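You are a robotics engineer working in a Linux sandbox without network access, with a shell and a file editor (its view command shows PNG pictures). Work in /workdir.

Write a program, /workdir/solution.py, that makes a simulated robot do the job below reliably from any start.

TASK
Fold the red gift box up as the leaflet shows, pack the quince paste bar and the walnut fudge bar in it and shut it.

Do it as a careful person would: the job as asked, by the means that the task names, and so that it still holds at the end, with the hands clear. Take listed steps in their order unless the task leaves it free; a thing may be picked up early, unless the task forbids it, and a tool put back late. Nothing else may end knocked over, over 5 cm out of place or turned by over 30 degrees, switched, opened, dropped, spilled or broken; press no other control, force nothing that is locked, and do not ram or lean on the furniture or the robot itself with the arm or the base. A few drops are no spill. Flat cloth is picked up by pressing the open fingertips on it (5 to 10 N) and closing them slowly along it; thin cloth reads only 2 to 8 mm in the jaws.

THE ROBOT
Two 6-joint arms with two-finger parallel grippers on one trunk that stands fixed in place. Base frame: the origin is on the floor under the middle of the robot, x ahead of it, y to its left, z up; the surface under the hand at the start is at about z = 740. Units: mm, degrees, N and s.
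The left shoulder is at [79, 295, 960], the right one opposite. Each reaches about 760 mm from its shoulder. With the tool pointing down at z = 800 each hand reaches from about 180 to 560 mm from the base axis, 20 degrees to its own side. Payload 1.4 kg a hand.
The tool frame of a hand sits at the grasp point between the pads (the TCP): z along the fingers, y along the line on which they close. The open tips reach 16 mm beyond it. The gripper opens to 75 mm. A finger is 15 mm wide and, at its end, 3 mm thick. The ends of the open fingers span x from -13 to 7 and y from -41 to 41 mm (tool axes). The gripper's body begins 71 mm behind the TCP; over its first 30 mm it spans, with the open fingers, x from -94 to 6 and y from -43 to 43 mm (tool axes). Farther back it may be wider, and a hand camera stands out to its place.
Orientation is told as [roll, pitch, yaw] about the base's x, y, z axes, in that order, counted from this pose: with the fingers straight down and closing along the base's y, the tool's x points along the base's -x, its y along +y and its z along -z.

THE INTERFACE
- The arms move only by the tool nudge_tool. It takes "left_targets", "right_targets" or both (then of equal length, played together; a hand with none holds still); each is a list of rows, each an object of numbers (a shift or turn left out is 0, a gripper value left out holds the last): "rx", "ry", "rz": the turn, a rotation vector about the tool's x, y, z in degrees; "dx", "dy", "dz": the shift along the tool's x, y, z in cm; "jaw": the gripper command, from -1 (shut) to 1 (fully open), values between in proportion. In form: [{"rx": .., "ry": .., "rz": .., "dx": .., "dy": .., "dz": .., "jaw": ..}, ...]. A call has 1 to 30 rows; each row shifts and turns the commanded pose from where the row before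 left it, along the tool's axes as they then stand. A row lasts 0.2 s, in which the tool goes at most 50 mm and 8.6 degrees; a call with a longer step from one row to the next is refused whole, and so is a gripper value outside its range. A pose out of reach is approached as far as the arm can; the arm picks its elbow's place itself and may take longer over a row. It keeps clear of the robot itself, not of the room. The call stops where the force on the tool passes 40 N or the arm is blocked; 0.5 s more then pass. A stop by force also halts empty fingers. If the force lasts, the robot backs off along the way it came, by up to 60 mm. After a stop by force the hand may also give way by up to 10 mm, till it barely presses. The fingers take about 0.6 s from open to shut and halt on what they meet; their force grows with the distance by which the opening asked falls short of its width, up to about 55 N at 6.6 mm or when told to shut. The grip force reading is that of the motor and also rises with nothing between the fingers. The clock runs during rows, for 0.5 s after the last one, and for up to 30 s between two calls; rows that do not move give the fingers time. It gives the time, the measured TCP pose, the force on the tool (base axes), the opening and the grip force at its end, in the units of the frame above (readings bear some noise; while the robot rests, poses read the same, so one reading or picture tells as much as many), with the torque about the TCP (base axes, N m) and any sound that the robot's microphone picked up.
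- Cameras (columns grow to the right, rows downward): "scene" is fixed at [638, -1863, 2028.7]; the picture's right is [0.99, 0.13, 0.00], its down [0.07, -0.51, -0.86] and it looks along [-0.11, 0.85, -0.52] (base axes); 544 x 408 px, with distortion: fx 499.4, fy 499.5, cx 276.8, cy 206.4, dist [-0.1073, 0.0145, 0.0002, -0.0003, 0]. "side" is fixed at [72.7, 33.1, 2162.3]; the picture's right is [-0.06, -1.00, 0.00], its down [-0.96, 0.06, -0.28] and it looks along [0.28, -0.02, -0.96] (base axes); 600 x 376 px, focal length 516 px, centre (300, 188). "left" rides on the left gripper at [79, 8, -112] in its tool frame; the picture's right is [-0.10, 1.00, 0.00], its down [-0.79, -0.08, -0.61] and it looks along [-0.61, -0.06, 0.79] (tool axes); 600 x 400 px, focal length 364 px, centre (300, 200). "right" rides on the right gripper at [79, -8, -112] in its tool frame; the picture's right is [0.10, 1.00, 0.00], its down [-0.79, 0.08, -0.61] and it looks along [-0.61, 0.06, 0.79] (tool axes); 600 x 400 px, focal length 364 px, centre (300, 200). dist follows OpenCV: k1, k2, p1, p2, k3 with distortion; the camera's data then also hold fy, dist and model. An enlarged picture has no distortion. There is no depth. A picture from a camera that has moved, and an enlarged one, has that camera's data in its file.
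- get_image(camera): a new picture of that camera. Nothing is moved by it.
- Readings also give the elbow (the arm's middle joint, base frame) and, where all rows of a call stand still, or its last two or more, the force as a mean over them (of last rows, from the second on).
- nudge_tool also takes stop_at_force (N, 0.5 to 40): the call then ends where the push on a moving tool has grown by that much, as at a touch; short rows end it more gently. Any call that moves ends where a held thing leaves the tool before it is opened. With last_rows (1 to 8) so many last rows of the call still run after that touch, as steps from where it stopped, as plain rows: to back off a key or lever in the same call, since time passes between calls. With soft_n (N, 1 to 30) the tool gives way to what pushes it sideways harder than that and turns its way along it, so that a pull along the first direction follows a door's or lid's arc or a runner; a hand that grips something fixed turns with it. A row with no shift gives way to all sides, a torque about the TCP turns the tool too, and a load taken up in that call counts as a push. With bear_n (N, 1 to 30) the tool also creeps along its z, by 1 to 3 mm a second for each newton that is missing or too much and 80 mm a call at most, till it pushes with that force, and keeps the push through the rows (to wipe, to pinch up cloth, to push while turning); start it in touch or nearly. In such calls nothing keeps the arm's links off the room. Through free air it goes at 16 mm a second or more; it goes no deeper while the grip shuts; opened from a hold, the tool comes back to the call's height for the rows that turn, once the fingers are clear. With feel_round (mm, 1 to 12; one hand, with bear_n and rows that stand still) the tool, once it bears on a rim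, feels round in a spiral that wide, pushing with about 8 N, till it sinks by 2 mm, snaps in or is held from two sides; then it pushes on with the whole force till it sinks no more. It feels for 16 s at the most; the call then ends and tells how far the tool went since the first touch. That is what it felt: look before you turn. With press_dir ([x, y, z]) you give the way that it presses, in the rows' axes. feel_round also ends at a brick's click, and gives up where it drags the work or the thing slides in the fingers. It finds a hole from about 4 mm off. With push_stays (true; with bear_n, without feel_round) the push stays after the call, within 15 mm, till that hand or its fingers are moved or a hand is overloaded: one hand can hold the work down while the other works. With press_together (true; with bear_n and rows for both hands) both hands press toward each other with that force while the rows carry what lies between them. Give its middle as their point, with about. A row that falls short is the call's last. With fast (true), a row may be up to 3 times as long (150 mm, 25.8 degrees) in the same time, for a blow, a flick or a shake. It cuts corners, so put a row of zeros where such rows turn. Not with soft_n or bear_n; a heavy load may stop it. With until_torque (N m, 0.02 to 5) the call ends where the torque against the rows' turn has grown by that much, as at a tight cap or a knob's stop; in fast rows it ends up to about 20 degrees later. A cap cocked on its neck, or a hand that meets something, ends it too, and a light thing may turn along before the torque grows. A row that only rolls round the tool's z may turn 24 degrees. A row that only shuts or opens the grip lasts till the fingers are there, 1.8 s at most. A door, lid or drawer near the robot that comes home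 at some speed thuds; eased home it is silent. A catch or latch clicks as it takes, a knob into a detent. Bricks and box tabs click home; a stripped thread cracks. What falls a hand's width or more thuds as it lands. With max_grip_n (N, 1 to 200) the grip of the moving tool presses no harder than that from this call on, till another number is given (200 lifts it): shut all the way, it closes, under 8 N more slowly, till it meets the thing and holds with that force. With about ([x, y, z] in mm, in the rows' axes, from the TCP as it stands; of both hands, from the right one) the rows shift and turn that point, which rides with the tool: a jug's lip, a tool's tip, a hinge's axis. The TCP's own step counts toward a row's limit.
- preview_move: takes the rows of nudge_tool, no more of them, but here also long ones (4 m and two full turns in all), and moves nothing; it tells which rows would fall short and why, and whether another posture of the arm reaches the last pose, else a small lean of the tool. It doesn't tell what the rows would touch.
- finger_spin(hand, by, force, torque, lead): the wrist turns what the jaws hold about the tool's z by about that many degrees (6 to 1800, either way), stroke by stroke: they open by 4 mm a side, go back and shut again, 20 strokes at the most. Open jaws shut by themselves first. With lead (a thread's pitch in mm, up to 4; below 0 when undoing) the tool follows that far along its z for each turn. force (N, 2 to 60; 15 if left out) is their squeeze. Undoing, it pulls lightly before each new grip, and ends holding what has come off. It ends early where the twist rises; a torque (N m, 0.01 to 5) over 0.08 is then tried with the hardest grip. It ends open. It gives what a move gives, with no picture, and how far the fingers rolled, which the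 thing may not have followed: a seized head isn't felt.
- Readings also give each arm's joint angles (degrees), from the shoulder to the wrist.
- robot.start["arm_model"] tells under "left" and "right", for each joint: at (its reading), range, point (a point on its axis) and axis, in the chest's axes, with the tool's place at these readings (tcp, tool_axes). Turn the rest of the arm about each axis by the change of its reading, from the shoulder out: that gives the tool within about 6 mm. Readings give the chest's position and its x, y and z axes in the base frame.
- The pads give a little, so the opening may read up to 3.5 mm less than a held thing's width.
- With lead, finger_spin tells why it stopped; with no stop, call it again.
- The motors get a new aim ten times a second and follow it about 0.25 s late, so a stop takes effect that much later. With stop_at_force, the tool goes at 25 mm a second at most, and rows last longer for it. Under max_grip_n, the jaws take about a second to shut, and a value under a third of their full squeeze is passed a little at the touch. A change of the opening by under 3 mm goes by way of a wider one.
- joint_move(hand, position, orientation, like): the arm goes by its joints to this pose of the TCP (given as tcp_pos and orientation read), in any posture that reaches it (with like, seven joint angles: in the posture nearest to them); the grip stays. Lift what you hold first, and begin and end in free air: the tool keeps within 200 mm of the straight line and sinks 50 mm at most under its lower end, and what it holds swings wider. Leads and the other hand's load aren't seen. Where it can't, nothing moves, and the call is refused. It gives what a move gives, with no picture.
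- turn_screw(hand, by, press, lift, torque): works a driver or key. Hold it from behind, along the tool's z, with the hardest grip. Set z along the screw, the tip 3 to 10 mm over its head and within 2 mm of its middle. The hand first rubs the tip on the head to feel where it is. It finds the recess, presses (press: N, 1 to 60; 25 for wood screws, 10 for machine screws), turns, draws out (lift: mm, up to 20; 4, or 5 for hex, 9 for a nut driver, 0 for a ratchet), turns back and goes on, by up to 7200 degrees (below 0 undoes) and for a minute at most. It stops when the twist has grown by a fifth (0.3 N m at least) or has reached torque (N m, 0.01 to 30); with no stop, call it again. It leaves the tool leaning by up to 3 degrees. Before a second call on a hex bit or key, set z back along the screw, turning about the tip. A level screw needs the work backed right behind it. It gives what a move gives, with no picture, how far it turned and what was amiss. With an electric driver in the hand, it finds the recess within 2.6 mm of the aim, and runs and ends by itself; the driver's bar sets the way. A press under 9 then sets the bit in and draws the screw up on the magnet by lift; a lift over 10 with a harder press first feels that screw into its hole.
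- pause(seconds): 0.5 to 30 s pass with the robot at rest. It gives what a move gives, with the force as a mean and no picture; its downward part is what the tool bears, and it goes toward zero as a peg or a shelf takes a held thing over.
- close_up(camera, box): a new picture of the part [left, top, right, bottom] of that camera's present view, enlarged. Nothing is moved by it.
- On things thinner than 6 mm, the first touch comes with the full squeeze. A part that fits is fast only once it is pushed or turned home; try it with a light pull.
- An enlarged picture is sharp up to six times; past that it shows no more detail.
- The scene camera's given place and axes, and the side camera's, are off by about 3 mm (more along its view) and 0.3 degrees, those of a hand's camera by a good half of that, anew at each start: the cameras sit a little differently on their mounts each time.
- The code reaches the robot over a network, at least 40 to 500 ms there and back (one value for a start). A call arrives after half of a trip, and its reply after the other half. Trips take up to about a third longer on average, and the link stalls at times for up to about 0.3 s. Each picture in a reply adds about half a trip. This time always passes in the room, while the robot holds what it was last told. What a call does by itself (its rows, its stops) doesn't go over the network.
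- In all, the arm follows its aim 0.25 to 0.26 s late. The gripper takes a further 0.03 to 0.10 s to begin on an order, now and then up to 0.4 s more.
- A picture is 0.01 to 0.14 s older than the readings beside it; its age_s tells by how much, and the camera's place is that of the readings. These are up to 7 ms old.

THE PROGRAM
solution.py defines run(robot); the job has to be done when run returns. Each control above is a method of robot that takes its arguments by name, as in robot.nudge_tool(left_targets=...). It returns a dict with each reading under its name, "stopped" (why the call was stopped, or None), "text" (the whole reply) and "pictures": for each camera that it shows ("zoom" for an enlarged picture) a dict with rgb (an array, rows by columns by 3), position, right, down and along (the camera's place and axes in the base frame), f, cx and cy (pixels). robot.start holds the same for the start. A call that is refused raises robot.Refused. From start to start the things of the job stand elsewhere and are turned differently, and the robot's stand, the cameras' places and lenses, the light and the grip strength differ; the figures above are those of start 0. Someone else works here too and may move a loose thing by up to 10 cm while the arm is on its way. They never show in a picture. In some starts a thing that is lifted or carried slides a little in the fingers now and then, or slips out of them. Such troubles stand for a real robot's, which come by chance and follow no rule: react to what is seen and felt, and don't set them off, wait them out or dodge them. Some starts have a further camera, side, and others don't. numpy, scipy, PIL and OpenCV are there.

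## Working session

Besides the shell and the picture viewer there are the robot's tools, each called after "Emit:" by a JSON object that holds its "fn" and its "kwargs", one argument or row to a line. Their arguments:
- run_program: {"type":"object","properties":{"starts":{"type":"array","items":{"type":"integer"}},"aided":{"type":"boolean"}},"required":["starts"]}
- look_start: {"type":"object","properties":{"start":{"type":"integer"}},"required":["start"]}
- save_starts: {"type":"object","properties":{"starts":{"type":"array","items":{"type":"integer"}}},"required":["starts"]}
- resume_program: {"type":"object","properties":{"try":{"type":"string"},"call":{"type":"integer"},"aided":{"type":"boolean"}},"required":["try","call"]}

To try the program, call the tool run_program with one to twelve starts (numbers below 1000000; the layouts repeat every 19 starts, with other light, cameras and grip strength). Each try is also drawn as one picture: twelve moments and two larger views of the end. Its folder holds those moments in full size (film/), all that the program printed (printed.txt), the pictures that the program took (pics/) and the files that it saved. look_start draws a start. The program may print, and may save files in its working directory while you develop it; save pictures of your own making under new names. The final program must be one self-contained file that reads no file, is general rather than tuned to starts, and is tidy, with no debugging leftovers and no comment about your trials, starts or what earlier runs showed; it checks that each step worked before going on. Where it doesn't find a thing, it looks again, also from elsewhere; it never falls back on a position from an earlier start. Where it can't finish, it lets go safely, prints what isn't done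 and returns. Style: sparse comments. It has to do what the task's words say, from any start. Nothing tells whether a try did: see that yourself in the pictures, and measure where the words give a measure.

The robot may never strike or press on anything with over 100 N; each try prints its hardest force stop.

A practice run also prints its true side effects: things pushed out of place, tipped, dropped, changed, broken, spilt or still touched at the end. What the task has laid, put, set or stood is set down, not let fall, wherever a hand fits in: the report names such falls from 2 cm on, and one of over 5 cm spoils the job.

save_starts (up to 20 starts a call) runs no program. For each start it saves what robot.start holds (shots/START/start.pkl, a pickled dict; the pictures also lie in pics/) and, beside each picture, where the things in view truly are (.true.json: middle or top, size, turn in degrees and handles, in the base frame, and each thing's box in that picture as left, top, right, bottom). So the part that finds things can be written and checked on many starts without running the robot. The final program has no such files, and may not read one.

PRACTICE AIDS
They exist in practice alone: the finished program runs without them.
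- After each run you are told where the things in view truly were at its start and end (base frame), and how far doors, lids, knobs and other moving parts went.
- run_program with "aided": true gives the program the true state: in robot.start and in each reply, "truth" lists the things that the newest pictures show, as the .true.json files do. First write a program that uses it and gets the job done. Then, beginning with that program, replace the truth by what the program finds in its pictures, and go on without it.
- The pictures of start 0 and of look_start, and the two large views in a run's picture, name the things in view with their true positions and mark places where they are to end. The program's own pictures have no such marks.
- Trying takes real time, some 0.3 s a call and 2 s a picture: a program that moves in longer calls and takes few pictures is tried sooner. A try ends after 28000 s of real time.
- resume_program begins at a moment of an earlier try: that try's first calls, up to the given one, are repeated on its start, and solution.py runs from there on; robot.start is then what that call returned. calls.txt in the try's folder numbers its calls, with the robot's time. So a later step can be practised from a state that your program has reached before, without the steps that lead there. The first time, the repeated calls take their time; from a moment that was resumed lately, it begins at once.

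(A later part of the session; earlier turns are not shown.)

```bash
cd /workdir && cat dev/plan.py dev/job.py
```

```text
# Nooks of the blank's outline in pairs; a fingertip in each cages the blank.
NOOKS = [((145, -65), (-145, 65)), ((145, -65), (-113, 127)), ((145, -65), (-87, 226)), ((113, 127), (-113, 127))]
OUTLINE = RIM[RIM_CUT][::3]


def wrapped(angle):
    return (angle + 180) % 360 - 180


def apart(a, b):
    return (np.linalg.norm(a[:, None, :3] - b[None, :, :3], axis=2) - a[:, None, 3] - b[None, :, 3]).min()


def slid(box, goal, s):
    return box.but(x=box['x'] + (goal['x'] - box['x']) * s, y=box['y'] + (goal['y'] - box['y']) * s,
                   yaw=box['yaw'] + wrapped(goal['yaw'] - box['yaw']) * s)


def remaining(box, goal):
    return np.linalg.norm(box.t - goal.t) + 3 * abs(wrapped(box['yaw'] - goal['yaw']))


def plan_slide(arms, box, goal, near, far):
    """The nooks for the two arms, and the place nearest to the goal that they can bring the blank to."""
    pairs = [[(s * u, v) for u, v in pair[::k]] for pair in NOOKS for s in (1, -1) for k in (1, -1)]
    turn_by = wrapped(goal['yaw'] - box['yaw'])
    ends = [Box(goal['x'] + dx, goal['y'] + dy, box['yaw'] + turn_by * s)
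            for s in (1, 0.85, 0.7, 0.55, 0.4, 0.2, 0) for dx in (0, -30, 30) for dy in (0, -40, 40, -80, 80)]
    for end in sorted(ends, key=lambda end: remaining(end, goal)):
        way = [slid(box, end, s) for s in np.linspace(0, 1, 7)]
        if max((OUTLINE @ b.R[0]).max() + b['x'] for b in way) > far:
            continue
        options = []
        for pair in pairs:
            spots = np.array([[b.at(*nook) for nook in pair] for b in way])
            reach = max(arm.distance(p) for row in spots for arm, p in zip(arms, row))
            if spots[..., 0].min() > max(near, 265) and reach < 565 and (spots[:, 0, 1] - spots[:, 1, 1]).min() > 60:
                options.append((max(reach, 470) - 0.2 * np.linalg.norm(spots[0, 0] - spots[0, 1]), pair, spots))
        for _, pair, spots in sorted(options, key=lambda option: option[0]):
            if all(apart(*(arm.balls(arm.solve(step.p, step.R)[0]) for arm, p in zip(arms, row)
                           for step in [Step(p, arm.easy(p))])) > 20 for row in spots[::2]):
                return pair, end
    return None, None


PAD = vec(7, -37.5, 16.5)
TOE = vec(7, 3, 16.5)
END = vec(7, 0, 16.5)
BARS = 'quince paste bar', 'walnut fudge bar'


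def opening(width):
    return width / 37.5 - 1


def cos_sin(angle):
    return np.cos(np.radians(angle)), np.sin(np.radians(angle))


def letter(side):
    return 'R' if side > 0 else 'L'


class Job:
    def __init__(self, robot):
        self.rig = Rig(robot)
        self.arms = self.rig.arms
        self.box, self.bars, self.pinned = None, {}, 0
        self.overbend, self.presses = dict(back=149, front=144), 3

    def work(self):
        self.survey()
        self.mark('cal')
        self.make_room()
        self.mark('room')
        self.walls()

    def walls(self):
        self.achieve('the blank is not in place', lambda: remaining(self.box, self.first_place) < 45, self.place_blank, 5)
        self.mark('S')
        self.achieve('the back wall is not up', lambda: self.box['back'] > 81, self.raise_back)
        self.mark('back')
        self.achieve('the front wall is not up', lambda: self.box['front'] > 81, self.raise_front)
        self.mark('walls')
        self.achieve('the box is not turned', lambda: remaining(self.box, self.second_place) < 35, self.turn_box)
        self.mark('A')
        self.tray()

    def tray(self):
        for side in (1, -1):
            self.achieve('an ear is not in', lambda: not self.open_ears(side), lambda: self.fold_ears(side))
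            self.mark('ears' + letter(side))
        for side in (-1, 1):
            self.achieve('a side wall is not locked', lambda: side in self.locked, lambda: self.fold_side(side), 4)
            self.mark('roll' + letter(side))
        self.fill()

    def fill(self):
        self.unpin()
        self.see()
        for level, name in enumerate(BARS):
            self.achieve('the %s is not packed' % name, lambda: self.packed(name), lambda: self.pack(name, level), 4)
        self.mark('packed')
        self.close()

    def close(self):
        for side in (-1, 1):
            self.achieve('a wing is not bent', lambda: self.box['wing' + letter(side)] > 84, lambda: self.fold_wing(side))
            self.mark('wing' + letter(side))
        self.achieve('the tuck is not bent', lambda: self.box['tuck'] > 45, self.bend_tuck)
        self.mark('tuck')
        self.achieve('the lid is not shut', lambda: self.box['back'] + self.box['lid'] > 174, self.shut, 4)

    def achieve(self, trouble, done, act, tries=3):
        """Repeats an action, which ends by looking at its result, until that result is right."""
        for _ in range(tries):
            if done():
                return
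            try:
                act()
            except Failed as why:
                print('Starting over:', why)
                self.retreat()
                self.see()
        if not done():
            raise Failed(trouble)

    def retreat(self):
        """Lets go and draws both hands back and up."""
        self.pinned = 0
        for arm in self.arms:
            here = arm.step().but(push=(0, 0, 0), jaw=min(1, opening(arm.width + 16)) if arm.width > 1.5 else -1)
            out = here.but(-70 * here.R[:, 2])
            for step in here, out, out.but(max(0, TABLE + 200 - out.at[2]) * UP):
                with suppress(Failed):
                    self.rig.move({arm: [step]}, 100, max_grip_n=200)

    def eyes(self):
        """Takes the free hands to where they see the box, and takes their pictures."""
        if self.pinned:
            arm = self.side_frame(self.pinned)[1]
            goals = {arm: arm.peer(self.box.at(self.pinned * 50, 0, 45), 350, 112 * arm.sign, 15)}
        else:
            at = self.box.at(0, 20, 70) if self.box['back'] > 60 else self.box.at(0, 50)
            goals = {arm: arm.peer(at, 450, 120 * arm.sign, 20) for arm in self.arms}
        self.rig.swing(goals, rest=2)
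        return [self.rig.look(arm) for arm in goals]

    def hold(self, arm, step, force=18):
        """Presses the closed fingers on the card."""
        self.rig.move({arm: [step.but(12 * UP, jaw=-1), step.but(speed=35), step.but(-3 * UP, push=-force * UP)]}, 100)

    def unhold(self, arm, height):
        step = arm.step().but(push=(0, 0, 0))
        self.rig.move({arm: [step.but(4 * UP), step.but(-step.R[:, 2] * height, speed=160)]})

    # Making room

    def set_places(self):
        """The table is known only where the blank lay; the two working places keep within that."""
        reach = OUTLINE @ self.box.R[0] + self.box['x']
        self.near, self.far = reach.min() + 35, reach.max() + 15
        self.side = 1 if self.box.R[1, 1] > 0 else -1
        self.first_place = Box(np.clip(425, self.near + 60, self.far - 235), -30 * self.side, -90 + 80 * self.side)
        self.second_place = Box(max(430, self.near + 50), 0, -90)
        self.locked = set()

    def swept(self):
        """Points of the table that the blank and the fingers will pass over."""
        places = [self.box]
        while len(places) < 4 and remaining(places[-1], self.first_place) > 45:
            places.append(plan_slide(self.arms, places[-1], self.first_place, self.near, self.far)[1] or self.first_place)
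        places.append(self.first_place)
        rim = [OUTLINE @ b.R.T + b.t for a, z in zip(places, places[1:]) for s in np.linspace(0, 1, 9) for b in [slid(a, z, s)]]
        turning = [b.at(u, v) for s in np.linspace(0, 1, 9) for b in [slid(self.first_place, self.second_place, s)]
                   for u in range(-225, 226, 25) for v in (-55, 55)]
        hands = [self.first_place.at(u, v) for u in (-40, 0, 40) for v in range(-240, 341, 20)]
        hands += [self.second_place.at(u, v) for u in range(-320, 321, 20) for v in (-30, 0, 30)]
        return np.vstack(rim + [turning, hands])[:, :2]

    def make_room(self):
        self.set_places()
        swept = self.swept()
        for name in BARS:
            def room(bar):
                local = (swept - bar.t[:2]) @ bar.R[:2, :2]
                return np.linalg.norm(np.maximum(np.abs(local) - (45, 26), 0), axis=1).min()

            def aside():
                bar = self.bars[name]
                arm = self.arms[bar['y'] < 0]
                spots = [Box(x, arm.sign * y, arm.sign * np.degrees(np.arctan2(y - 300, x - 60)))
                         for x in range(int(max(self.near + 50, 330)), 520, 30) for y in range(380, 481, 20)]
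                spots = [spot for spot in spots if all(np.linalg.norm(spot.t - self.bars[n].t) > 130 for n in BARS if n != name)]
                self.shift_bar(arm, name, max(spots, key=lambda spot: min(room(spot), 50) - 0.05 * np.linalg.norm(spot.t - bar.t)))
            self.achieve('the %s is in the way' % name, lambda: room(self.bars[name]) > 22, aside)

    def place_blank(self):
        pair, end = plan_slide(self.arms, self.box, self.first_place, self.near, self.far)
        if pair is None:
            raise Failed('the blank cannot be reached')
        box, paths = self.box, {}
        for arm, nook, other in zip(self.arms, pair, pair[::-1]):
            inward = unit(vec(*other, 0) - vec(*nook, 0))

            def peg(box, gap, w, push=(0, 0, 0), squeeze=0.0, **more):
                p = box.at(*(vec(*nook, w) - inward * gap))
                return Step(p, arm.easy(p), push + squeeze * box.R @ inward, jaw=-1, **more)
            way = [slid(box, end, s) for s in np.linspace(0, 1, 2 + int(remaining(box, end) / 40))]
            moves = [b.at(*nook) - a.at(*nook) for a, b in zip(way, way[1:])]
            drag = [3 * move / (np.linalg.norm(move) + 3) for move in moves]
            paths[arm] = ([peg(box, 3, 70)],
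                          [peg(box, 3, 14), peg(box, 3, -2, -1.5 * UP, speed=30), peg(box, -5, -2, -1.5 * UP, 4, speed=20)],
                          [peg(b, -5, -2, push - UP, 3) for b, push in zip(way, drag[:1] + drag)] + [peg(end, -5, -2, -UP, 3)],
                          [peg(end, 0, 0, speed=20), peg(end, 3, 10, speed=30), peg(end, 10, 80)])
        self.rig.swing({arm: paths[arm][0][0] for arm in self.arms})
        for stage, speed in ((1, 120), (2, 60), (3, 150)):
            self.rig.move({arm: paths[arm][stage] for arm in self.arms}, speed)
            self.note('slide', *self.arms)
        self.box = end
        self.see()

    # The front and the back wall

    def wall_frames(self):
        return (Frame(self.box, (self.side, 0), (0, s), (0, v)) for s, v in ((1, 0), (1, -54.1), (-1, 54.1)))

    def covered(self, arm):
        """Whether card lies over the tip of the finger that works."""
        view, (p, R) = self.rig.look(arm), arm.pose()
        spots = [arm.tip + (-x, 2 * np.sign(arm.tip[1]), -z) for x in (0, 3) for z in (5, 7, 9)]
        self.keep('covered', [view], spots)
        return np.median(view.sample(view.red, view.project(p + spots @ R.T))) > 0.4 or DRY

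    def catch_edge(self, arm, F, x, radius, pitch):
        """Gets a finger under the far edge of a row of flat panels.

        The first stroke drags the edge up by friction, which leaves a gap that the second one finds."""
        def at(inward, height, roll, push=(0, 0, 0), speed=None):
            return F((x, inward - radius, height), hand(180, pitch, -roll), push, 1, PAD, speed)

        def engage(roll):
            self.rig.move({arm: [at(-10, 14, roll), at(-10, -2, roll, (0, 0, -2), 25), at(2, -3, roll, (0, 5, -2), 20), at(3, -3, roll, (0, 7.5, -2))]},
                          80, rest=2)
            self.rig.move({arm: [at(3, -2, roll + 2, (0, 7.5, -0.5))]}, rest=0)
            self.note('engaged', arm)
        for _ in range(4):
            engage(10)
            self.rig.move({arm: [at(3, 9, 20, (0, 7.5, 0.5), 20), at(6, 28, 20, (0, 7.5, 0)), at(14, 48, 20, (0, 7, 0))]}, 50)
            self.note('scoop up', arm)
            self.rig.move({arm: [at(4, 28, 14, (0, 3, 0), 60), at(-10, 26, 12, speed=40)]}, 100)
            self.note('scoop', arm)
            engage(12)
            self.rig.move({arm: [at(3, 4, 26, (0, 7, 0.5)), at(3, 9, 36, (0, 7, 1.5)), at(6, 20, 46, (0, 4, 1), 50), at(26, 35, 54, speed=60)]}, 30)
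            self.note('under', arm)
            if self.covered(arm):
                return
            self.rig.move({arm: [at(-12, 30, 12)]}, 100)
        raise Failed('an edge of the blank could not be lifted')

    def push_wall(self, name, arm, holder, F, pitch, way):
        """Bends a wall far over with the closed fingers and keeps it there till the crease has set."""
        def bend(radius, angle, roll, normal=0, inward=0):
            return F.under(-20, radius, angle, hand(180, pitch, -roll), inward, normal, jaw=-1, tip=TOE)

        def reached():
            _, y, z = F.local(arm.point())
            return np.degrees(np.arctan2(z - CARD / 2, -y)) - 3
        if self.box[name] > 60:
            self.overbend[name] += max(3, 1.3 * (86 - self.box[name]))
        self.rig.move({arm: [bend(*point) for point in way] + [bend(54, 100, 45, 6), bend(55, 120, 44, 6.5), bend(55, 138, 44, 7, 1)]}, 70)
        self.note('pushed %d' % reached(), arm)
        held, force = holder.step(), 7
        target = (self.overbend[name] + np.clip(reached(), 132, 142) + 10) / 2
        while force < 24 and reached() < target - 2:
            force += 2.5
            self.rig.move({arm: [bend(55, 148, 44, force, force / 6)], holder: [held.but(push=-10 * UP)]}, 30)
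            self.note('pushed %d' % reached(), arm)
        self.rig.move({arm: [arm.step().but(push=arm.push * (1 - 3 / force))]})
        self.rig.pause(5)
        self.note('held %d' % reached(), arm)
        self.rig.move({arm: [bend(55, 138, 44, 5, 1)], holder: [held]}, 40)
        self.rig.move({arm: [bend(54, 120, 44, 3), bend(54, 100, 45, 1), bend(54, 76, 45).but(speed=20), bend(120, 45, 40)]}, 60)

    def raise_back(self):
        lid_arm, front_arm = self.arms[::self.side]
        base, _, back = self.wall_frames()
        whole = Frame(self.box, (self.side, 0), (0, -1), (0, -54.1))
        on_front, on_base = (base((-30, v, CARD), hand(180, 5, roll), jaw=-1, tip=TOE) for v, roll in ((-72, -35), (-15, -54)))
        pitch = max((5, 15, 25), key=lambda p: lid_arm.comfort(
            [back.under(-30, r, a, hand(180, p, -roll)) for r, a, roll in ((240, 0, 8), (255, 35, 48), (213, 95, 15))]) - 0.3 * p)

        def curl(radius, angle, roll, inward=0, normal=0, jaw=1, pitch=pitch, F=back):
            return F.under(-30, radius, angle, hand(180, pitch, -roll), inward, normal, jaw=jaw, tip=(7, -18.75 * (jaw + 1), 16.5))
        beside = curl(120, 13, 63, pitch=10, jaw=-1)
        if self.box['back'] > 30:
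            self.rig.swing({front_arm: on_base.but(70 * UP), lid_arm: curl(270, 15, 52, jaw=-1)})
            self.hold(front_arm, on_base, 20)
            self.rig.move({lid_arm: [beside]}, 150)
        else:
            self.rig.swing({front_arm: on_front.but(70 * UP), lid_arm: back((-30, -240, 60), hand(180, pitch, -8), jaw=1, tip=PAD)})
            self.hold(front_arm, on_front, 20)
            self.note('hold', front_arm)
            self.catch_edge(lid_arm, back, -30, 229.4, pitch)
            # With the front wall held down, lifting all the rest breaks that wall's crease in.
            self.rig.move({lid_arm: [curl(207, 15, 54, 1), curl(318, 26, 52, 0, 1, F=whole), curl(316, 48, 48, 0, 1.5, F=whole)]}, 110, rest=15)
            self.note('whole', lid_arm)
            self.rig.move({lid_arm: [curl(316, 30, 52, F=whole), curl(210, 22, 52)]}, 150)
            self.rig.move({front_arm: [on_front.but(2 * UP), on_front.but(12 * UP, speed=15), on_front.but(35 * UP), on_base.but(35 * UP)]}, 100)
            self.expect(front=14)
            self.hold(front_arm, on_base, 20)
            self.note('hold', front_arm)
            self.rig.move({lid_arm: [curl(210, 35, 52, 0, 1), curl(212, 50, 48, 0, 1.5), curl(213, 65, 38, 0, 2), curl(213, 80, 25, 0, 2),
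                                     curl(213, 100, 12, 0, 2)]}, rest=8)
            self.note('curl top', lid_arm)
            self.rig.move({lid_arm: [curl(213, 80, 25), curl(213, 65, 37), curl(213, 50, 45), curl(218, 36, 48), curl(260, 30, 48),
                                     curl(240, 15, 52, jaw=-1), beside]}, 150)
            self.expect(back=42)
            self.note('curl off', lid_arm)
        self.push_wall('back', lid_arm, front_arm, back, 10, [(54, 28, 65), (53, 50, 62, 1), (53, 75, 52, 4)])
        self.expect(back=86, lid=-4, bearL=-10, bearR=-10)
        self.unhold(front_arm, 110)
        self.note('back off', lid_arm)
        self.rig.move({lid_arm: [back((-70, -110, 230), hand(180, 20, -25))]}, 200)
        self.see('back', 'front', 'lid', 'bearL', 'bearR')

    def raise_front(self):
        lid_arm, front_arm = self.arms[::self.side]
        base, front, _ = self.wall_frames()
        press, upright = (base((-35, 25, CARD), hand(180, 28, roll), jaw=-1, tip=END) for roll in (-12, 3))
        self.rig.swing({front_arm: front.under(-20, 130, 20, hand(180, 5, -45), jaw=-1, tip=TOE),
                        lid_arm: base((-100, 10, 260), hand(180, 40, 0), jaw=-1)})
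        self.rig.move({lid_arm: [press.but(-100 * press.R[:, 2])]}, 200)
        self.hold(lid_arm, press, 18)
        self.rig.move({lid_arm: [lid_arm.step().but(R=upright.R)]})
        self.note('hold', lid_arm)
        self.push_wall('front', front_arm, lid_arm, front, 5, [(85, 4, 52), (54, 5, 52), (52, 25, 50, 2), (52, 48, 48, 5), (53, 75, 47, 6)])
        self.expect(front=86, back=78, fearL=-10, fearR=-10)
        self.rig.move({lid_arm: [lid_arm.step().but(R=press.R)]})
        self.unhold(lid_arm, 230)
        self.note('front off', front_arm)
        self.see('back', 'front', 'lid', 'fearL', 'fearR')

    def turn_box(self):
        """Takes the box by its front wall and turns the lid away from the robot."""
        (arm, other), box, goal = self.arms[::self.side], self.box, self.second_place

        def grip(box, height=48, **more):
            return Frame(box, (self.side, 0))((-45, -57, height), hand(180, 15, 0), **more)
        self.rig.swing({arm: grip(box, 200, jaw=0.5).but(box.R @ vec(-40 * self.side, -15, 0)), other: other.parked()})
        self.rig.move({arm: [grip(box, 110), grip(box, speed=80), grip(box, jaw=-1)]}, 200, rest=3)
        self.note('gripped', arm)
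        if not 1 < arm.width < 6:
            raise Failed('the front wall is not in the fingers')
        self.rig.move({arm: [grip(slid(box, goal, s), 50) for s in np.linspace(0, 1, 7)] + [grip(goal)]}, 100)
        self.box = slid(box, goal, 1)
        self.note('turned', arm)
        self.rig.move({arm: [grip(goal, jaw=0.3), grip(goal, 130)]}, 150)
        self.see('back', 'front', 'lid')
```

```bash
cd /workdir && cat dev/job2.py dev/job3.py dev/exp.py dev/log.py
```

```text
    # The ears and the side walls

    def side_frame(self, side):
        """The frame on a side wall's crease, its second axis inward; the arm on that side and the other one."""
        return Frame(self.box, (0, 1), (-side, 0), (side * 88.3, 0)), *self.arms[::-side]

    def pin(self, side):
        """Holds the base down with the other arm, for the work on this side."""
        if self.pinned == side:
            return
        self.unpin()
        W, arm, other = self.side_frame(side)
        press = W((-13, 123, CARD), hand(180, 27, 12), jaw=-1, tip=END)
        self.rig.swing({arm: W((-30, -70, 170), hand(180, 25, -35), jaw=-1), other: press.but(-170 * press.R[:, 2] + 20 * UP)})
        self.rig.move({other: [press.but(-60 * press.R[:, 2])]}, 200)
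        self.hold(other, press, 16)
        self.note('pin', other)
        self.pinned = side

    def unpin(self):
        if self.pinned:
            self.unhold(self.side_frame(self.pinned)[2], 170)
        self.pinned = 0

    def open_ears(self, side):
        return [(name, s) for name, s in (('bear' + letter(side), 1), ('fear' + letter(side), -1)) if self.box[name] < 76]

    def fold_ears(self, side):
        self.pin(side)
        W, arm, _ = self.side_frame(side)
        for name, s in self.open_ears(side):
            def on(angle, force=0.0, speed=None):
                pitch = np.clip(angle * 0.35, 0, 42) if s > 0 else np.clip(14 + angle / 3, 0, 14)
                E, t = self.box.but(**{name: angle}).panels[name]
                p = E @ vec(side * 123, s * 72, -5) + t
                p[2] = TABLE + 18 + max(angle, 0) / 25
                return Step(p, W((0, 0, 0), hand(180, pitch, -48)).R, force * E[:, 2], -1, speed=speed)

            def back(step, by):
                return step.but(W.R @ vec(0, -0.75, 0.65) * by)
            first = on(min(self.box[name], 0)).but(W.R @ vec(s * (25 if s > 0 else 38), 0, 0))
            self.rig.move({arm: [back(first, 80).but(speed=200), first, on(0, 1.5, 60), on(25, 2.5), on(50, 3.5), on(75, 3.5), on(100, 3.5),
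                                 on(125, 3.5), on(146 + 6 * s, 3.2 + 0.5 * s)]}, 100)
            self.rig.pause(5)
            self.note(name, arm)
            self.rig.move({arm: [on(115, 1.5), on(88, 0, 30), on(68, 0, 40), back(on(60), 90)]}, 120)
            self.expect(**{name: 90})
            self.note(name + ' off', arm)
        self.see('front', 'back', 'fear' + letter(side), 'bear' + letter(side))

    def square_up(self, side):
        """Pushes the back and the front wall upright, till the ears stand on the base."""
        W, arm, _ = self.side_frame(side)

        def behind(v, out=0, force=0, speed=None):
            return W((v, 14 - out, 31 + 0.4 * out), hand(180, 25, -68), (-force, 0, 0), jaw=-1, tip=END, speed=speed)

        def before(v, up=0, speed=None):
            return W((v, 25 - up * 0.6, 55 + up), hand(180, 10, -30), jaw=-1, tip=(-14, 0, 8), speed=speed)
        if self.box['back'] < 82:
            self.rig.swing({arm: behind(70, 160)})
            self.rig.move({arm: [behind(98, 60), behind(98), behind(75, 0, 1, 60), behind(61, 0, 2.5, 60)]}, 150, rest=5)
            self.note('back held', arm)
            self.rig.move({arm: [behind(72, speed=25), behind(85), behind(85, 60), behind(40, 120), before(-30, 130)]}, 150)
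            self.expect(back=85)
            self.note('back up', arm)
        if self.box['front'] < 82:
            self.rig.move({arm: [before(-60, 130), before(-95, 40), before(-95), before(-50, speed=60), before(-75, speed=20),
                                 before(-80, 60), before(-60, 130)]}, 150)
            self.expect(front=85)
            self.note('front up', arm)

    def fold_side(self, side):
        n = letter(side)
        if self.pinned != side:
            self.pin(side)
            self.see('front', 'back', 'outer' + n, 'top' + n, 'inner' + n)
        curled = self.box['top' + n] + self.box['inner' + n] > 65
        if not self.locked and self.box['outer' + n] < 75:
            self.square_up(side)
        if self.box['outer' + n] < 25 and not curled:
            self.raise_side(side)
            self.see('front', 'back', 'outer' + n, 'top' + n)
            self.mark('outer' + n)
        self.rig.heard = ''
        if curled and self.box['outer' + n] >= 75:
            self.seat_side(side)
        elif curled or self.box['outer' + n] >= 25:
            self.roll_side(side, curled)
        self.see('front', 'back', 'outer' + n, 'top' + n, 'inner' + n)
        if self.box['outer' + n] > 80 and (curled or 'click' in self.rig.heard):
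            self.locked.add(side)

    def raise_side(self, side):
        W, arm, _ = self.side_frame(side)

        def curl(radius, angle, roll, inward=0, normal=0, jaw=1):
            return W.under(-5, radius, angle, hand(180, 25, -roll), inward, normal, jaw=jaw, tip=(7, -18.75 * (jaw + 1), 16.5))
        self.rig.swing({arm: W((-5, -146, 70), hand(180, 25, -8), jaw=1, tip=PAD)})
        self.catch_edge(arm, W, -5, 135.4, 25)
        self.rig.move({arm: [curl(113, 30, 55, 0, 2), curl(113, 45, 52, 0, 2.5),
                             curl(114, 65, 48, 0, 2.5, 0.2), curl(114, 90, 40, 0, 2.5, -0.2)]}, 90, rest=15)
        self.note('side 90', arm)
        self.rig.move({arm: [curl(114, 65, 48, 0, 0, -0.2), curl(114, 45, 52, 0, 0, -0.2), curl(165, 35, 52, 0, 0, -0.2),
                             curl(200, 50, 40, 0, 0, -0.2)]}, 120)
        self.expect(**{'outer' + letter(side): 44, 'top' + letter(side): 8})
        self.note('side off', arm)

    def roll_side(self, side, curled):
        """Rolls the inner wall over the ears and presses its tabs into the base."""
        W, arm, other = self.side_frame(side)
        n, held = letter(side), other.step()

        def curl(radius, angle, roll, normal=0, width=0):
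            return W.under(-5, radius, angle, hand(180, 25, -roll), 0, normal, jaw=opening(width), tip=(7, -width / 2, 16.5))

        def over(angle, roll, width, force):
            c, s = cos_sin(angle)
            at = vec(-5, 3.3, 67) + 46 * vec(0, s, c) + (1.3 + angle / 55) * vec(0, -c, s)
            return W(at, hand(180, 30, -roll), force * vec(0, c, -s), opening(width), (7, width / 2 + (3 if angle < 90 else 0), 16.5))

        def pinch(width, height=26, down=0, v=-5):
            return W((v, 3.3, height), hand(180, 30, 0), (0, 0, -down), opening(width), END)
        if curled:
            start = max(self.box['outer' + n] - 20, 5)
            self.rig.swing({arm: curl(150, start + 15, 55, 0, 70)})
            self.rig.move({arm: [curl(100, start, 55, 0, 70), curl(48, start, 55, 0, 70), curl(48, 60, 55, 2, 66), curl(48, 88, 48, 3.5, 60)]}, 60)
            self.note('upright', arm)
            self.rig.move({arm: [curl(48, 88, 20, 3, 54), over(120, 0, 50, 3)]}, 60)
        else:
            self.rig.swing({arm: curl(200, 45, 48)})
            self.rig.move({arm: [curl(160, 28, 55), curl(112, 30, 55), curl(112, 60, 50, 1), curl(112, 88, 40, 2.5)]}, 120)
            self.note('roll 0', arm)
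            self.rig.move({arm: [over(0, 36, 75, 2.5), over(20, 32, 75, 4.5), over(45, 24, 75, 5), over(70, 15, 75, 5), over(95, 5, 75, 5),
                                 over(115, 0, 75, 4.5)]}, 45)
            self.rig.move({arm: [over(125, 0, 64, 4.5)]}, 25)
        self.note('roll 125', arm)
        self.rig.move({arm: [over(140, 0, 50, 4.5), over(160, 0, 28, 4)], other: [held, held.but(push=-6 * UP)]}, 25)
        self.note('roll 160', arm)
        self.rig.move({arm: [pinch(28), pinch(0)]}, 40, rest=4)
        self.note('home', arm)
        # In a light pinch the outer finger slips and the inner one drags the tabs down.
        for force in (17, 21, 24)[:self.presses]:
            if self.rig.heard.count('click') < 2:
                self.rig.move({arm: [pinch(14), pinch(14, 30)]}, 40)
                self.rig.move({arm: [pinch(0, 30)]}, rest=5, max_grip_n=5)
                self.note('light', arm)
                self.rig.move({arm: [pinch(0, 28, 8), pinch(0, 26, force)]}, 10, rest=2)
                self.note('down', arm)
                self.rig.move({arm: [pinch(0)]})
        self.presses = 3
        self.rig.move({arm: [pinch(40), pinch(40, 110, v=-30)], other: [held, held]}, max_grip_n=200)
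        folds = (90, 79, 100) if 'click' in self.rig.heard else (51, 54, 59)
        self.expect(**dict(zip(('outer' + n, 'top' + n, 'inner' + n), folds)))
        self.note('rolled', arm)

    def seat_side(self, side):
        """Presses on the wall's top with the side of a finger till the tabs click."""
        W, arm, _ = self.side_frame(side)
        top = W((-22, 5, 68), hand(180, 30, -62), jaw=-1, tip=(5, -7, 4))
        self.rig.move({arm: [top.but(35 * UP, speed=200), top.but(8 * UP), top.but(-2 * UP, speed=35), top.but(-4 * UP, push=-17 * UP)]}, rest=3)
        self.note('seat', arm)
        self.rig.move({arm: [top.but(5 * UP), top.but(W.R @ vec(0, -30, 50))]})
        self.note('seated', arm)

    # The bars

    def grip_for(self, arm, bar):
        """A grip across the bar's width that the arm can take, or None."""
        for off, pitch, flip in product((0, 15, -15), (15, 25, 6, 35), (0, 180)):
            step = Step(bar.at(0, 0, 10), hand(bar['yaw'] + flip + off, pitch), jaw=1, tip=(0, 0, 16.5))
            if arm.comfort([step, step.but(60 * UP)]) > 8:
                return step

    def coax(self, arm, name):
        """Turns a bar that lies badly for the fingers by pushing on one of its corners."""
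        bar, ways = self.bars[name], []
        for u, v in product((-1, 1), (-1, 1)):
            way = [Step(p, hand(np.degrees(np.arctan2(*(arm.chain.points[0] - p)[1::-1])), np.clip((arm.distance(p) - 430) / 4.5, 0, 50)), jaw=-1)
                   for across, w in ((58, 60), (58, 7), (-10, 7), (10, 70)) for p in [bar.at(32 * u, across * v, w)]]
            after = Box(*bar.at(0, -20 * v)[:2], bar['yaw'] - 50 * u * v)
            if arm.comfort(way) > 3:
                ways.append((self.grip_for(arm, after) is None, abs(arm.distance(after.t) - 400), way, after))
        if not ways:
            raise Failed('the %s is out of reach' % name)
        *_, way, self.bars[name] = min(ways, key=lambda option: option[:2])
        self.rig.swing({arm: way[0]})
        self.rig.move({arm: way[1:]}, 50)
        self.note('coaxed', arm)

    def pick(self, arm, name):
        """Takes a bar across its width. It is looked at till the hand stands ready right before it. Returns the grip."""
        for _ in range(6):
            before = self.bars[name]
            grip = self.grip_for(arm, before)
            self.rig.swing({arm: grip.but(grip.R @ vec(10, 0, -80)) if grip else arm.eye_on(before.t, 300)}, rest=2)
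            self.see_bar(arm, name)
            if remaining(before, self.bars[name]) < 70:
                grip = self.grip_for(arm, self.bars[name])
                if grip:
                    break
                self.coax(arm, name)
        else:
            raise Failed('the %s cannot be taken' % name)
        self.rig.move({arm: [grip.but(40 * UP), grip.but(22 * UP)]})
        self.rig.settle([arm], 2, 1)
        self.note('over bar', arm)
        self.rig.move({arm: [grip]}, 50, trimmed=True)
        self.rig.move({arm: [grip.but(jaw=-1)]}, rest=5, trimmed=True, max_grip_n=25)
        self.note('gripped', arm)
        self.check_hold(arm, name)
        return grip.but(jaw=-1)

    def check_hold(self, arm, name):
        if not 45 < arm.width < 56:
            raise Failed('the %s is not in the fingers' % name)

    def shift_bar(self, arm, name, spot):
        grip = self.pick(arm, name)
        pitch = np.degrees(np.arccos(-grip.R[2, 2]))
        put = Step(spot.at(0, 0, 10), hand(spot['yaw'] + 180, pitch), tip=grip.tip)
        self.rig.move({arm: [grip.but(32 * UP, speed=80), put.but(32 * UP), put.but(12 * UP), put.but(speed=30)]}, rest=2)
        self.note('down', arm)
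        self.rig.move({arm: [put.but(jaw=1), put.but(15 * UP, speed=40), put.but(90 * UP)]}, rest=2, max_grip_n=200)
        self.bars[name] = spot
        self.see_bar(arm, name)
        self.rig.swing({arm: arm.parked()})

    def packed(self, name):
        u, v, _ = self.box.local(self.bars[name].t)
        return abs(u) < 40 and abs(v) < 30

    def pack(self, name, level):
        side = 1 if self.bars[name]['y'] < 0 else -1
        W, arm, _ = self.side_frame(side)
        grip = self.pick(arm, name)
        pitch = np.degrees(np.arccos(-grip.R[2, 2]))
        put = W((2, 88.3, CARD + 10 + 19 * level), hand(270, pitch), tip=grip.tip)
        high = TABLE + 115 - put.at[2]
        self.rig.move({arm: [grip.but(40 * UP, speed=80), grip.but(105 * UP)]})
        self.rig.swing({arm: put.but(high * UP + W.R @ vec(-20, -130, 0))}, 150)
        self.rig.move({arm: [put.but(high * UP), put.but((high - 25) * UP)]})
        self.rig.settle([arm], 2, 1)
        self.note('over box', arm)
        self.rig.move({arm: [put.but(12 * UP), put.but(speed=30)]}, 70, rest=2, trimmed=True)
        self.note('down', arm)
        self.rig.move({arm: [put.but(jaw=opening(59))]}, rest=2, trimmed=True, max_grip_n=200)
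        self.rig.move({arm: [put.but(15 * UP, speed=40), put.but(high * UP), put.but(high * UP + W.R @ vec(-40, -130, 40))]}, trimmed=True)
        self.note('packed', arm)
        self.bars[name] = Box(self.box['x'], self.box['y'], self.box['yaw'])
        self.see('back', 'lid', 'tuck')

    # The lid

    def on_tuck(self, side, slope, lean, width=0, push=(0, 0, 0), back=0):
        """The pinch on the tuck, whose crease lies `slope` degrees ahead of upright; the hand leans to the front."""
        W = self.side_frame(side)[0]
        a, b = np.radians([slope, lean])
        step = W((57 - 105 * np.sin(a) - 17 * np.sin(b), 63, 66 + 105 * np.cos(a) + 17 * np.cos(b)), hand(270, 40, lean),
                 push, opening(width), END)
        return step.but(-back * step.R[:, 2])

    def slope(self):
        return self.box['back'] + self.box['lid'] - 90

    def hold_lid(self, side):
        arm = self.side_frame(side)[1]
        self.rig.swing({arm: self.on_tuck(side, self.slope(), 14, 70, back=75)})
        self.rig.move({arm: [self.on_tuck(side, self.slope(), 8, 70), self.on_tuck(side, self.slope(), 8)]}, rest=3)
        self.note('tuck gripped', arm)
        if not 1 < arm.width < 6:
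            raise Failed('the tuck is not in the fingers')
        self.rig.move({arm: [self.on_tuck(side, -7, 6, 0, (0, 0, -9))]}, 40)
        self.expect(back=87, lid=-4)
        self.note('lid held', arm)

    def release_lid(self, side, slope, lean):
        arm = self.side_frame(side)[1]
        self.rig.move({arm: [self.on_tuck(side, slope, lean)]}, 60)
        self.rig.move({arm: [self.on_tuck(side, slope, lean, 25)]}, rest=2)
        self.rig.move({arm: [self.on_tuck(side, slope, lean, 25, back=75)]})
        self.note('lid free', arm)

    def fold_wing(self, side):
        """One hand holds the lid by its tuck while the other gathers the wing against the lid."""
        self.hold_lid(-side)
        W, arm, other = self.side_frame(side)
        name, held = 'wing' + letter(side), other.step()
        E, t = self.box.panels['lid']
        F = W.moved(W.local(E @ vec(side * 76.6, 184, CARD / 2) + t))

        def around(angle, width, force=0.0, radius=45, speed=None):
            c, s = cos_sin(angle)
            R = hand(102 - angle / 26, -45, min(0, (angle - 120) / 8))
            return F(vec(1.3 * c - radius * s, -1.3 * s - radius * c, 0), R, force * vec(-c, s, 0), opening(width),
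                     (7, -width / 2 - (3 if angle < 90 else 0), 16.5), speed)
        self.rig.swing({arm: around(0, 0, radius=100).but(F.R @ vec(-40, 0, 40))})
        self.rig.move({arm: [around(-12, 0, radius=90), around(-22, 0, radius=50)]}, 120)
        self.note('behind', arm)
        for part in (((-8, 40, 1), (8, 75, 2.5), (30, 75, 3.5), (55, 75, 3.5), (80, 75, 3.5), (100, 75, 3.5)), ((120, 66, 3.5), (140, 44, 2), (155, 22, 0))):
            steps = [around(*step) for step in part]
            self.rig.move({arm: steps, other: [held.but(push=held.push - 0.7 * step.push) for step in steps]}, 40)
            self.note('wing %d' % part[-1][0], arm)
        self.rig.pause(5)
        self.note('held', arm, other)
        self.rig.move({arm: [around(150, 50), around(125, 72), around(95, 75), around(60, 75, radius=70, speed=80),
                             around(60, 0, radius=130, speed=120)]}, 40)
        self.release_lid(-side, -7, 8)
        self.expect(**{name: 91})
        self.see('back', 'lid', 'tuck', name)

    def bend_tuck(self, side=-1):
        self.hold_lid(side)
        arm = self.side_frame(side)[1]
        self.rig.move({arm: [self.on_tuck(side, slope, lean, 0, (1.5, 0, -6)) for slope, lean in ((-12, 25), (-16, 50), (-19, 70), (-20, 88))]}, 100)
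        self.note('tuck', arm)
        self.rig.pause(4)
        self.release_lid(side, -2, 58)
        self.expect(tuck=58)
        self.see('back', 'lid', 'tuck')

    def shut(self, side=-1):
        """Sets the fingers astride the lid and the tuck, carries the tuck in behind the front wall and presses the lid home."""
        W, arm, _ = self.side_frame(side)

        def section(slope):
            """The tuck's crease, the way from there down the lid, and the lid's outward normal."""
            c, s = cos_sin(slope)
            return vec(np.interp(slope, (0, 25), (61, 54)) - 105.1 * s, 80, 66 + 105.1 * c), vec(s, 0, -c), vec(c, 0, s)

        def rear(at, lean, width, push):
            return W(at, hand(270, 40, lean), push, opening(width), (7, -width / 2, 16.5))

        def astride(slope, tuck, lean, radius, down=0.0, force=0.0):
            crease, _, normal = section(slope)
            _, along, out = section(slope + tuck)
            across = section(lean)[2]
            front = crease - radius * along + CARD / 2 * out
            width = ((crease - front) @ normal + CARD / 2) / (normal @ across) + np.clip((130 - slope - tuck) * 0.7, 0, 24)
            return rear(front + width * across, lean, width, -down * UP - force * normal)

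        def on_lid(slope, lean, force, width=75):
            crease, along, normal = section(slope)
            return rear(crease + 30 * along + CARD / 2 * normal, lean, width, -force * normal)
        start = astride(-6, 55, 8, 38)
        self.rig.swing({arm: start.but(W.R @ vec(-20, -40, 50))})
        self.rig.move({arm: [start.but(25 * UP, speed=120)] + [astride(*step) for step in ((-6, 59, 8, 36), (-2, 85, 4, 34, 1), (4, 102, 0, 34, 2))]}, 60)
        self.note('astride', arm)
        self.rig.move({arm: [astride(*step) for step in ((9, 114, 0, 37, 4), (14, 122, 2, 38, 4), (28, 122, 14, 38, 2, 1.5), (45, 122, 28, 38, 1.5, 2.5),
                                                        (58, 122, 39, 38, 1.5, 3), (67, 122, 44, 38, 1.5, 3))]}, 80)
        self.note('in', arm)
        self.rig.move({arm: [on_lid(68, 24, 3, 44), on_lid(70, 10, 3, 58), on_lid(78, 8, 4)]}, 80)
        self.note('open', arm)
        home = on_lid(90, 8, 10)
        self.rig.move({arm: [home.but(push=home.push + W.R @ vec(-2, 0, 0))]}, 40)
        self.note('close', arm)
        self.rig.pause(12)
        self.note('held', arm)
        self.rig.move({arm: [home.but(push=-3 * UP), home.but(15 * UP, push=(0, 0, 0), speed=12), home.but(70 * UP, push=(0, 0, 0))]})
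        self.note('off', arm)
        self.expect(back=89, lid=88, tuck=90)
        self.see('back', 'lid')


np.set_printoptions(precision=1,suppress=True,linewidth=170)
SHORT={'front wall':'front','back wall':'back','lid':'lid','tuck flap':'tuck'}
for _s,_n in (('left','L'),('right','R')):
    for _a,_b in (('front ear','fear'),('back ear','bear'),('lid wing','wing'),('outer wall','outer'),('wall top','top'),('inner wall','inner')): SHORT[_s+' '+_a]=_b+_n
def truth(r):
    out={}
    for t in r.get('truth',[]):
        if t['name']=='red gift box': out['box']=(t['centre'],t['yaw'],t['tilt'])
        elif 'now' in t: out[SHORT[t['name'][13:]]]=t['now']
        elif 'bar' in t['name']: out[t['name']]=(t['centre'],t['yaw'])
    return out
def run(robot):
    robot=Logged(robot)
    try: go(robot)
    except Failed as e: print('== NOT DONE',e)
    finally:
        robot.save(); _pk.dump(SEEN,open('seen.pkl','wb'))
DRY=False; SEEN=[]
def dbg(a,q,m): b=a.balls(q); return f' miss {m:.0f} q {np.degrees(q).round()} low {(b[:,2]-b[:,3]).min()-TABLE:.0f}'
def lean_note(a,step,lean): print('== lean',a.name,lean,step.at.round())
def _freeze(v):
    if isinstance(v,Box): return ('Box',type(v).__name__,v.state)
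    if isinstance(v,dict): return {k:_freeze(x) for k,x in v.items()}
    return v
def _thaw(v):
    if isinstance(v,tuple) and v and isinstance(v[0],str) and v[0]=='Box': return globals()[v[1]](**v[2])
    if isinstance(v,dict): return {k:_thaw(x) for k,x in v.items()}
    return v
class X(Job):
    """experiment helper"""
    def __init__(s,robot):
        s.robot=robot; s.T={}; s.live=set()
        if STATE:
            import base64,zlib
            d=_pk.loads(zlib.decompress(base64.b64decode(STATE))); now=robot.start
            for c in d['start']['pictures'].values(): c['rgb']=np.zeros((8,8,3),'u1')
            robot.start=d['start']; Job.__init__(s,robot); s.T=d['T']; robot.n=d['n']; s.__dict__.update(_thaw(d['extra']))
            for a in s.rig.arms:
                a.rest_at(d[a.name]['aim']); a.__dict__.update(d[a.name])
            s.upd(now)
            if s.box is None: s.box=s.real
        else: Job.__init__(s,robot); s.upd(robot.start)
        s.L,s.R=s.arms; globals()['JOB']=s; robot.hook=s.upd
    def mark(s,name):
        extra=_freeze({k:v for k,v in s.__dict__.items() if k not in('robot','rig','arms','L','R','T','live')})
        st={k:v for k,v in s.robot.start.items() if k not in('truth','pictures','text')}
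        st['pictures']={c:{k:v for k,v in p.items() if k!='rgb'} for c,p in s.robot.start['pictures'].items()}
        d=dict(start=st,T=s.T,n=s.robot.n,extra=extra,**{a.name:{k:getattr(a,k) for k in('cal','side','jaw','aim','sent','q','want','trim','push','tip','width')} for a in s.rig.arms})
        _pk.dump(d,open(f'mark_{name}.pkl','wb')); print('MARK',name,s.robot.n,'t',s.rig.last.get('time_s'),'real',round(_time.time()-s.robot.t0))
    def survey(s):
        box=s.box=s.real; S=[]
        for n in BARS: s.bars[n]=Box(*s.T[n][0][:2],s.T[n][1]) if n in s.T else None
        for a in s.arms: s.rig.jump(a,vec(330,a.sign*300,930),DOWN)
        for a in s.arms:
            for *w,d in SURVEY:
                q=survey_joints(a,np.maximum(box.at(0,20),(400,-1e3,0)),w,d)
                if q is None: print('== no pose',a.name,w); continue
                P=a.true(q)
                s.rig.swing({a:Step(*P,tip=(0,0,0))},rest=3)
                if DRY: continue
                v=s.rig.look(a); t=sight(v,box); s.keep('survey',[v],())
                if t: S.append((v,t))
                else: print('no sight',a.name,w)
            s.rig.swing({a:Step(vec(330,a.sign*300,930),DOWN)})
        if not DRY:
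            b,m=calibrate(S,box); print('cal',b.state,s.T['box'],m,[a.cal.round(2).tolist() for a in s.rig.arms])
            b,m=calibrate(S,box,(.3,.3,.3)); print('cal',b.state,m,[a.cal.round(2).tolist() for a in s.rig.arms])
        for n in BARS: s.bars[n]=Box(*s.T[n][0][:2],s.T[n][1])
    def upd(s,r):
        t=truth(r); s.T.update(t)
        if t: s.prev=s.live; s.live=set(t); s.fresh=getattr(s,'fresh',set())|s.live
    def note(s,tag,*arms):
        for a in arms: s.st(a,tag)
    def expect(s,**k): s.box=s.box.but(**k)
    def keep(s,kind,views,names):
        if not DRY: SEEN.append(dict(kind=kind,n=s.robot.n,names=names,box=s.box.state,bars=_freeze(s.bars),T=dict(s.T),fresh=set(s.fresh),pinned=s.pinned,
            hands={a.name:(*a.pose(),a.width,a.q) for a in s.arms},cal={a.name:a.cal for a in s.arms},views=[dict(rgb=v.rgb,f=v.f,c=v.c,p=v.p,R=v.R,arm=v.arm.name,q=v.q,side=v.side) for v in views]))
    def see(s,*names):
        s.fresh=set(); V=s.eyes(); s.fresh=set(s.live)|getattr(s,'prev',set()) if len(V)>1 else set(s.live)
        if DRY: return
        s.keep('box',V,names); c,y,_=s.T['box']
        s.box=s.box.but(x=c[0],y=c[1],yaw=y,**{k:v for k,v in s.T.items() if k in PANELS and k in s.fresh}); s.fresh=set()
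        print('see',s.robot.n,s.state())
    def see_bar(s,arm,name):
        v=s.rig.look(arm)
        if DRY: return
        s.keep('bar',[v],name); c,y=s.T[name]; s.bars[name]=Box(c[0],c[1],y); print('bar',name,c,y)
    @property
    def real(s):
        c,y,_=s.T['box']; return Box(c[0],c[1],y,**{k:v for k,v in s.T.items() if k in PANELS})
    def mv(s,a,steps,speed=120,tag=None,**k):
        s.rig.move({a:steps},speed,**k)
        if tag is not None: s.st(a,tag)
    def st(s,a,tag=''):
        b=s.real if 'box' in s.T else s.box; tip=b.local(a.point()); g=a.step(); w=np.degrees(logm(g.R@a.pose()[1].T))@b.R
        snd=[l for l in s.rig.last.get('text','').split('\n') if 'heard' in l]
        i=lambda v:'(%d %d %d)'%tuple(np.round(v))
        print(tag,a.name[0],s.robot.n,'tip',i(tip),'err',i(b.local(g.at)-tip),'F',i(a.force@b.R),'w%.1f'%a.width,'|',s.state(),*snd)
    def state(s):
        if 'box' not in s.T: return ''
        return ' '.join(f'{k}={v:.{int(abs(v)<3)}f}' for k,v in s.T.items() if k in PANELS and abs(v)>0.45 and k in s.live)+' box %d,%d,%d %d %d'%(*s.T['box'][0],*s.T['box'][1:])
import pickle as _pk, time as _time
class Logged:
    """dev only: records every call and reply"""
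    def __init__(s, robot):
        s._r=robot; s.start=robot.start; s.Refused=robot.Refused; s.log=[('start',{},robot.start)]; s.t0=_time.time(); s.n=0; s.hook=lambda r:0
    def __getattr__(s,name):
        f=getattr(s._r,name)
        def g(**k):
            s.n+=1
            r=f(**k); s.log.append((name,k,{a:b for a,b in r.items() if a!='pictures'})); s.hook(r); return r
        return g
    def save(s):
        _pk.dump(s.log,open('log.pkl','wb')); print('real time',round(_time.time()-s.t0,1),'calls',s.n)
```

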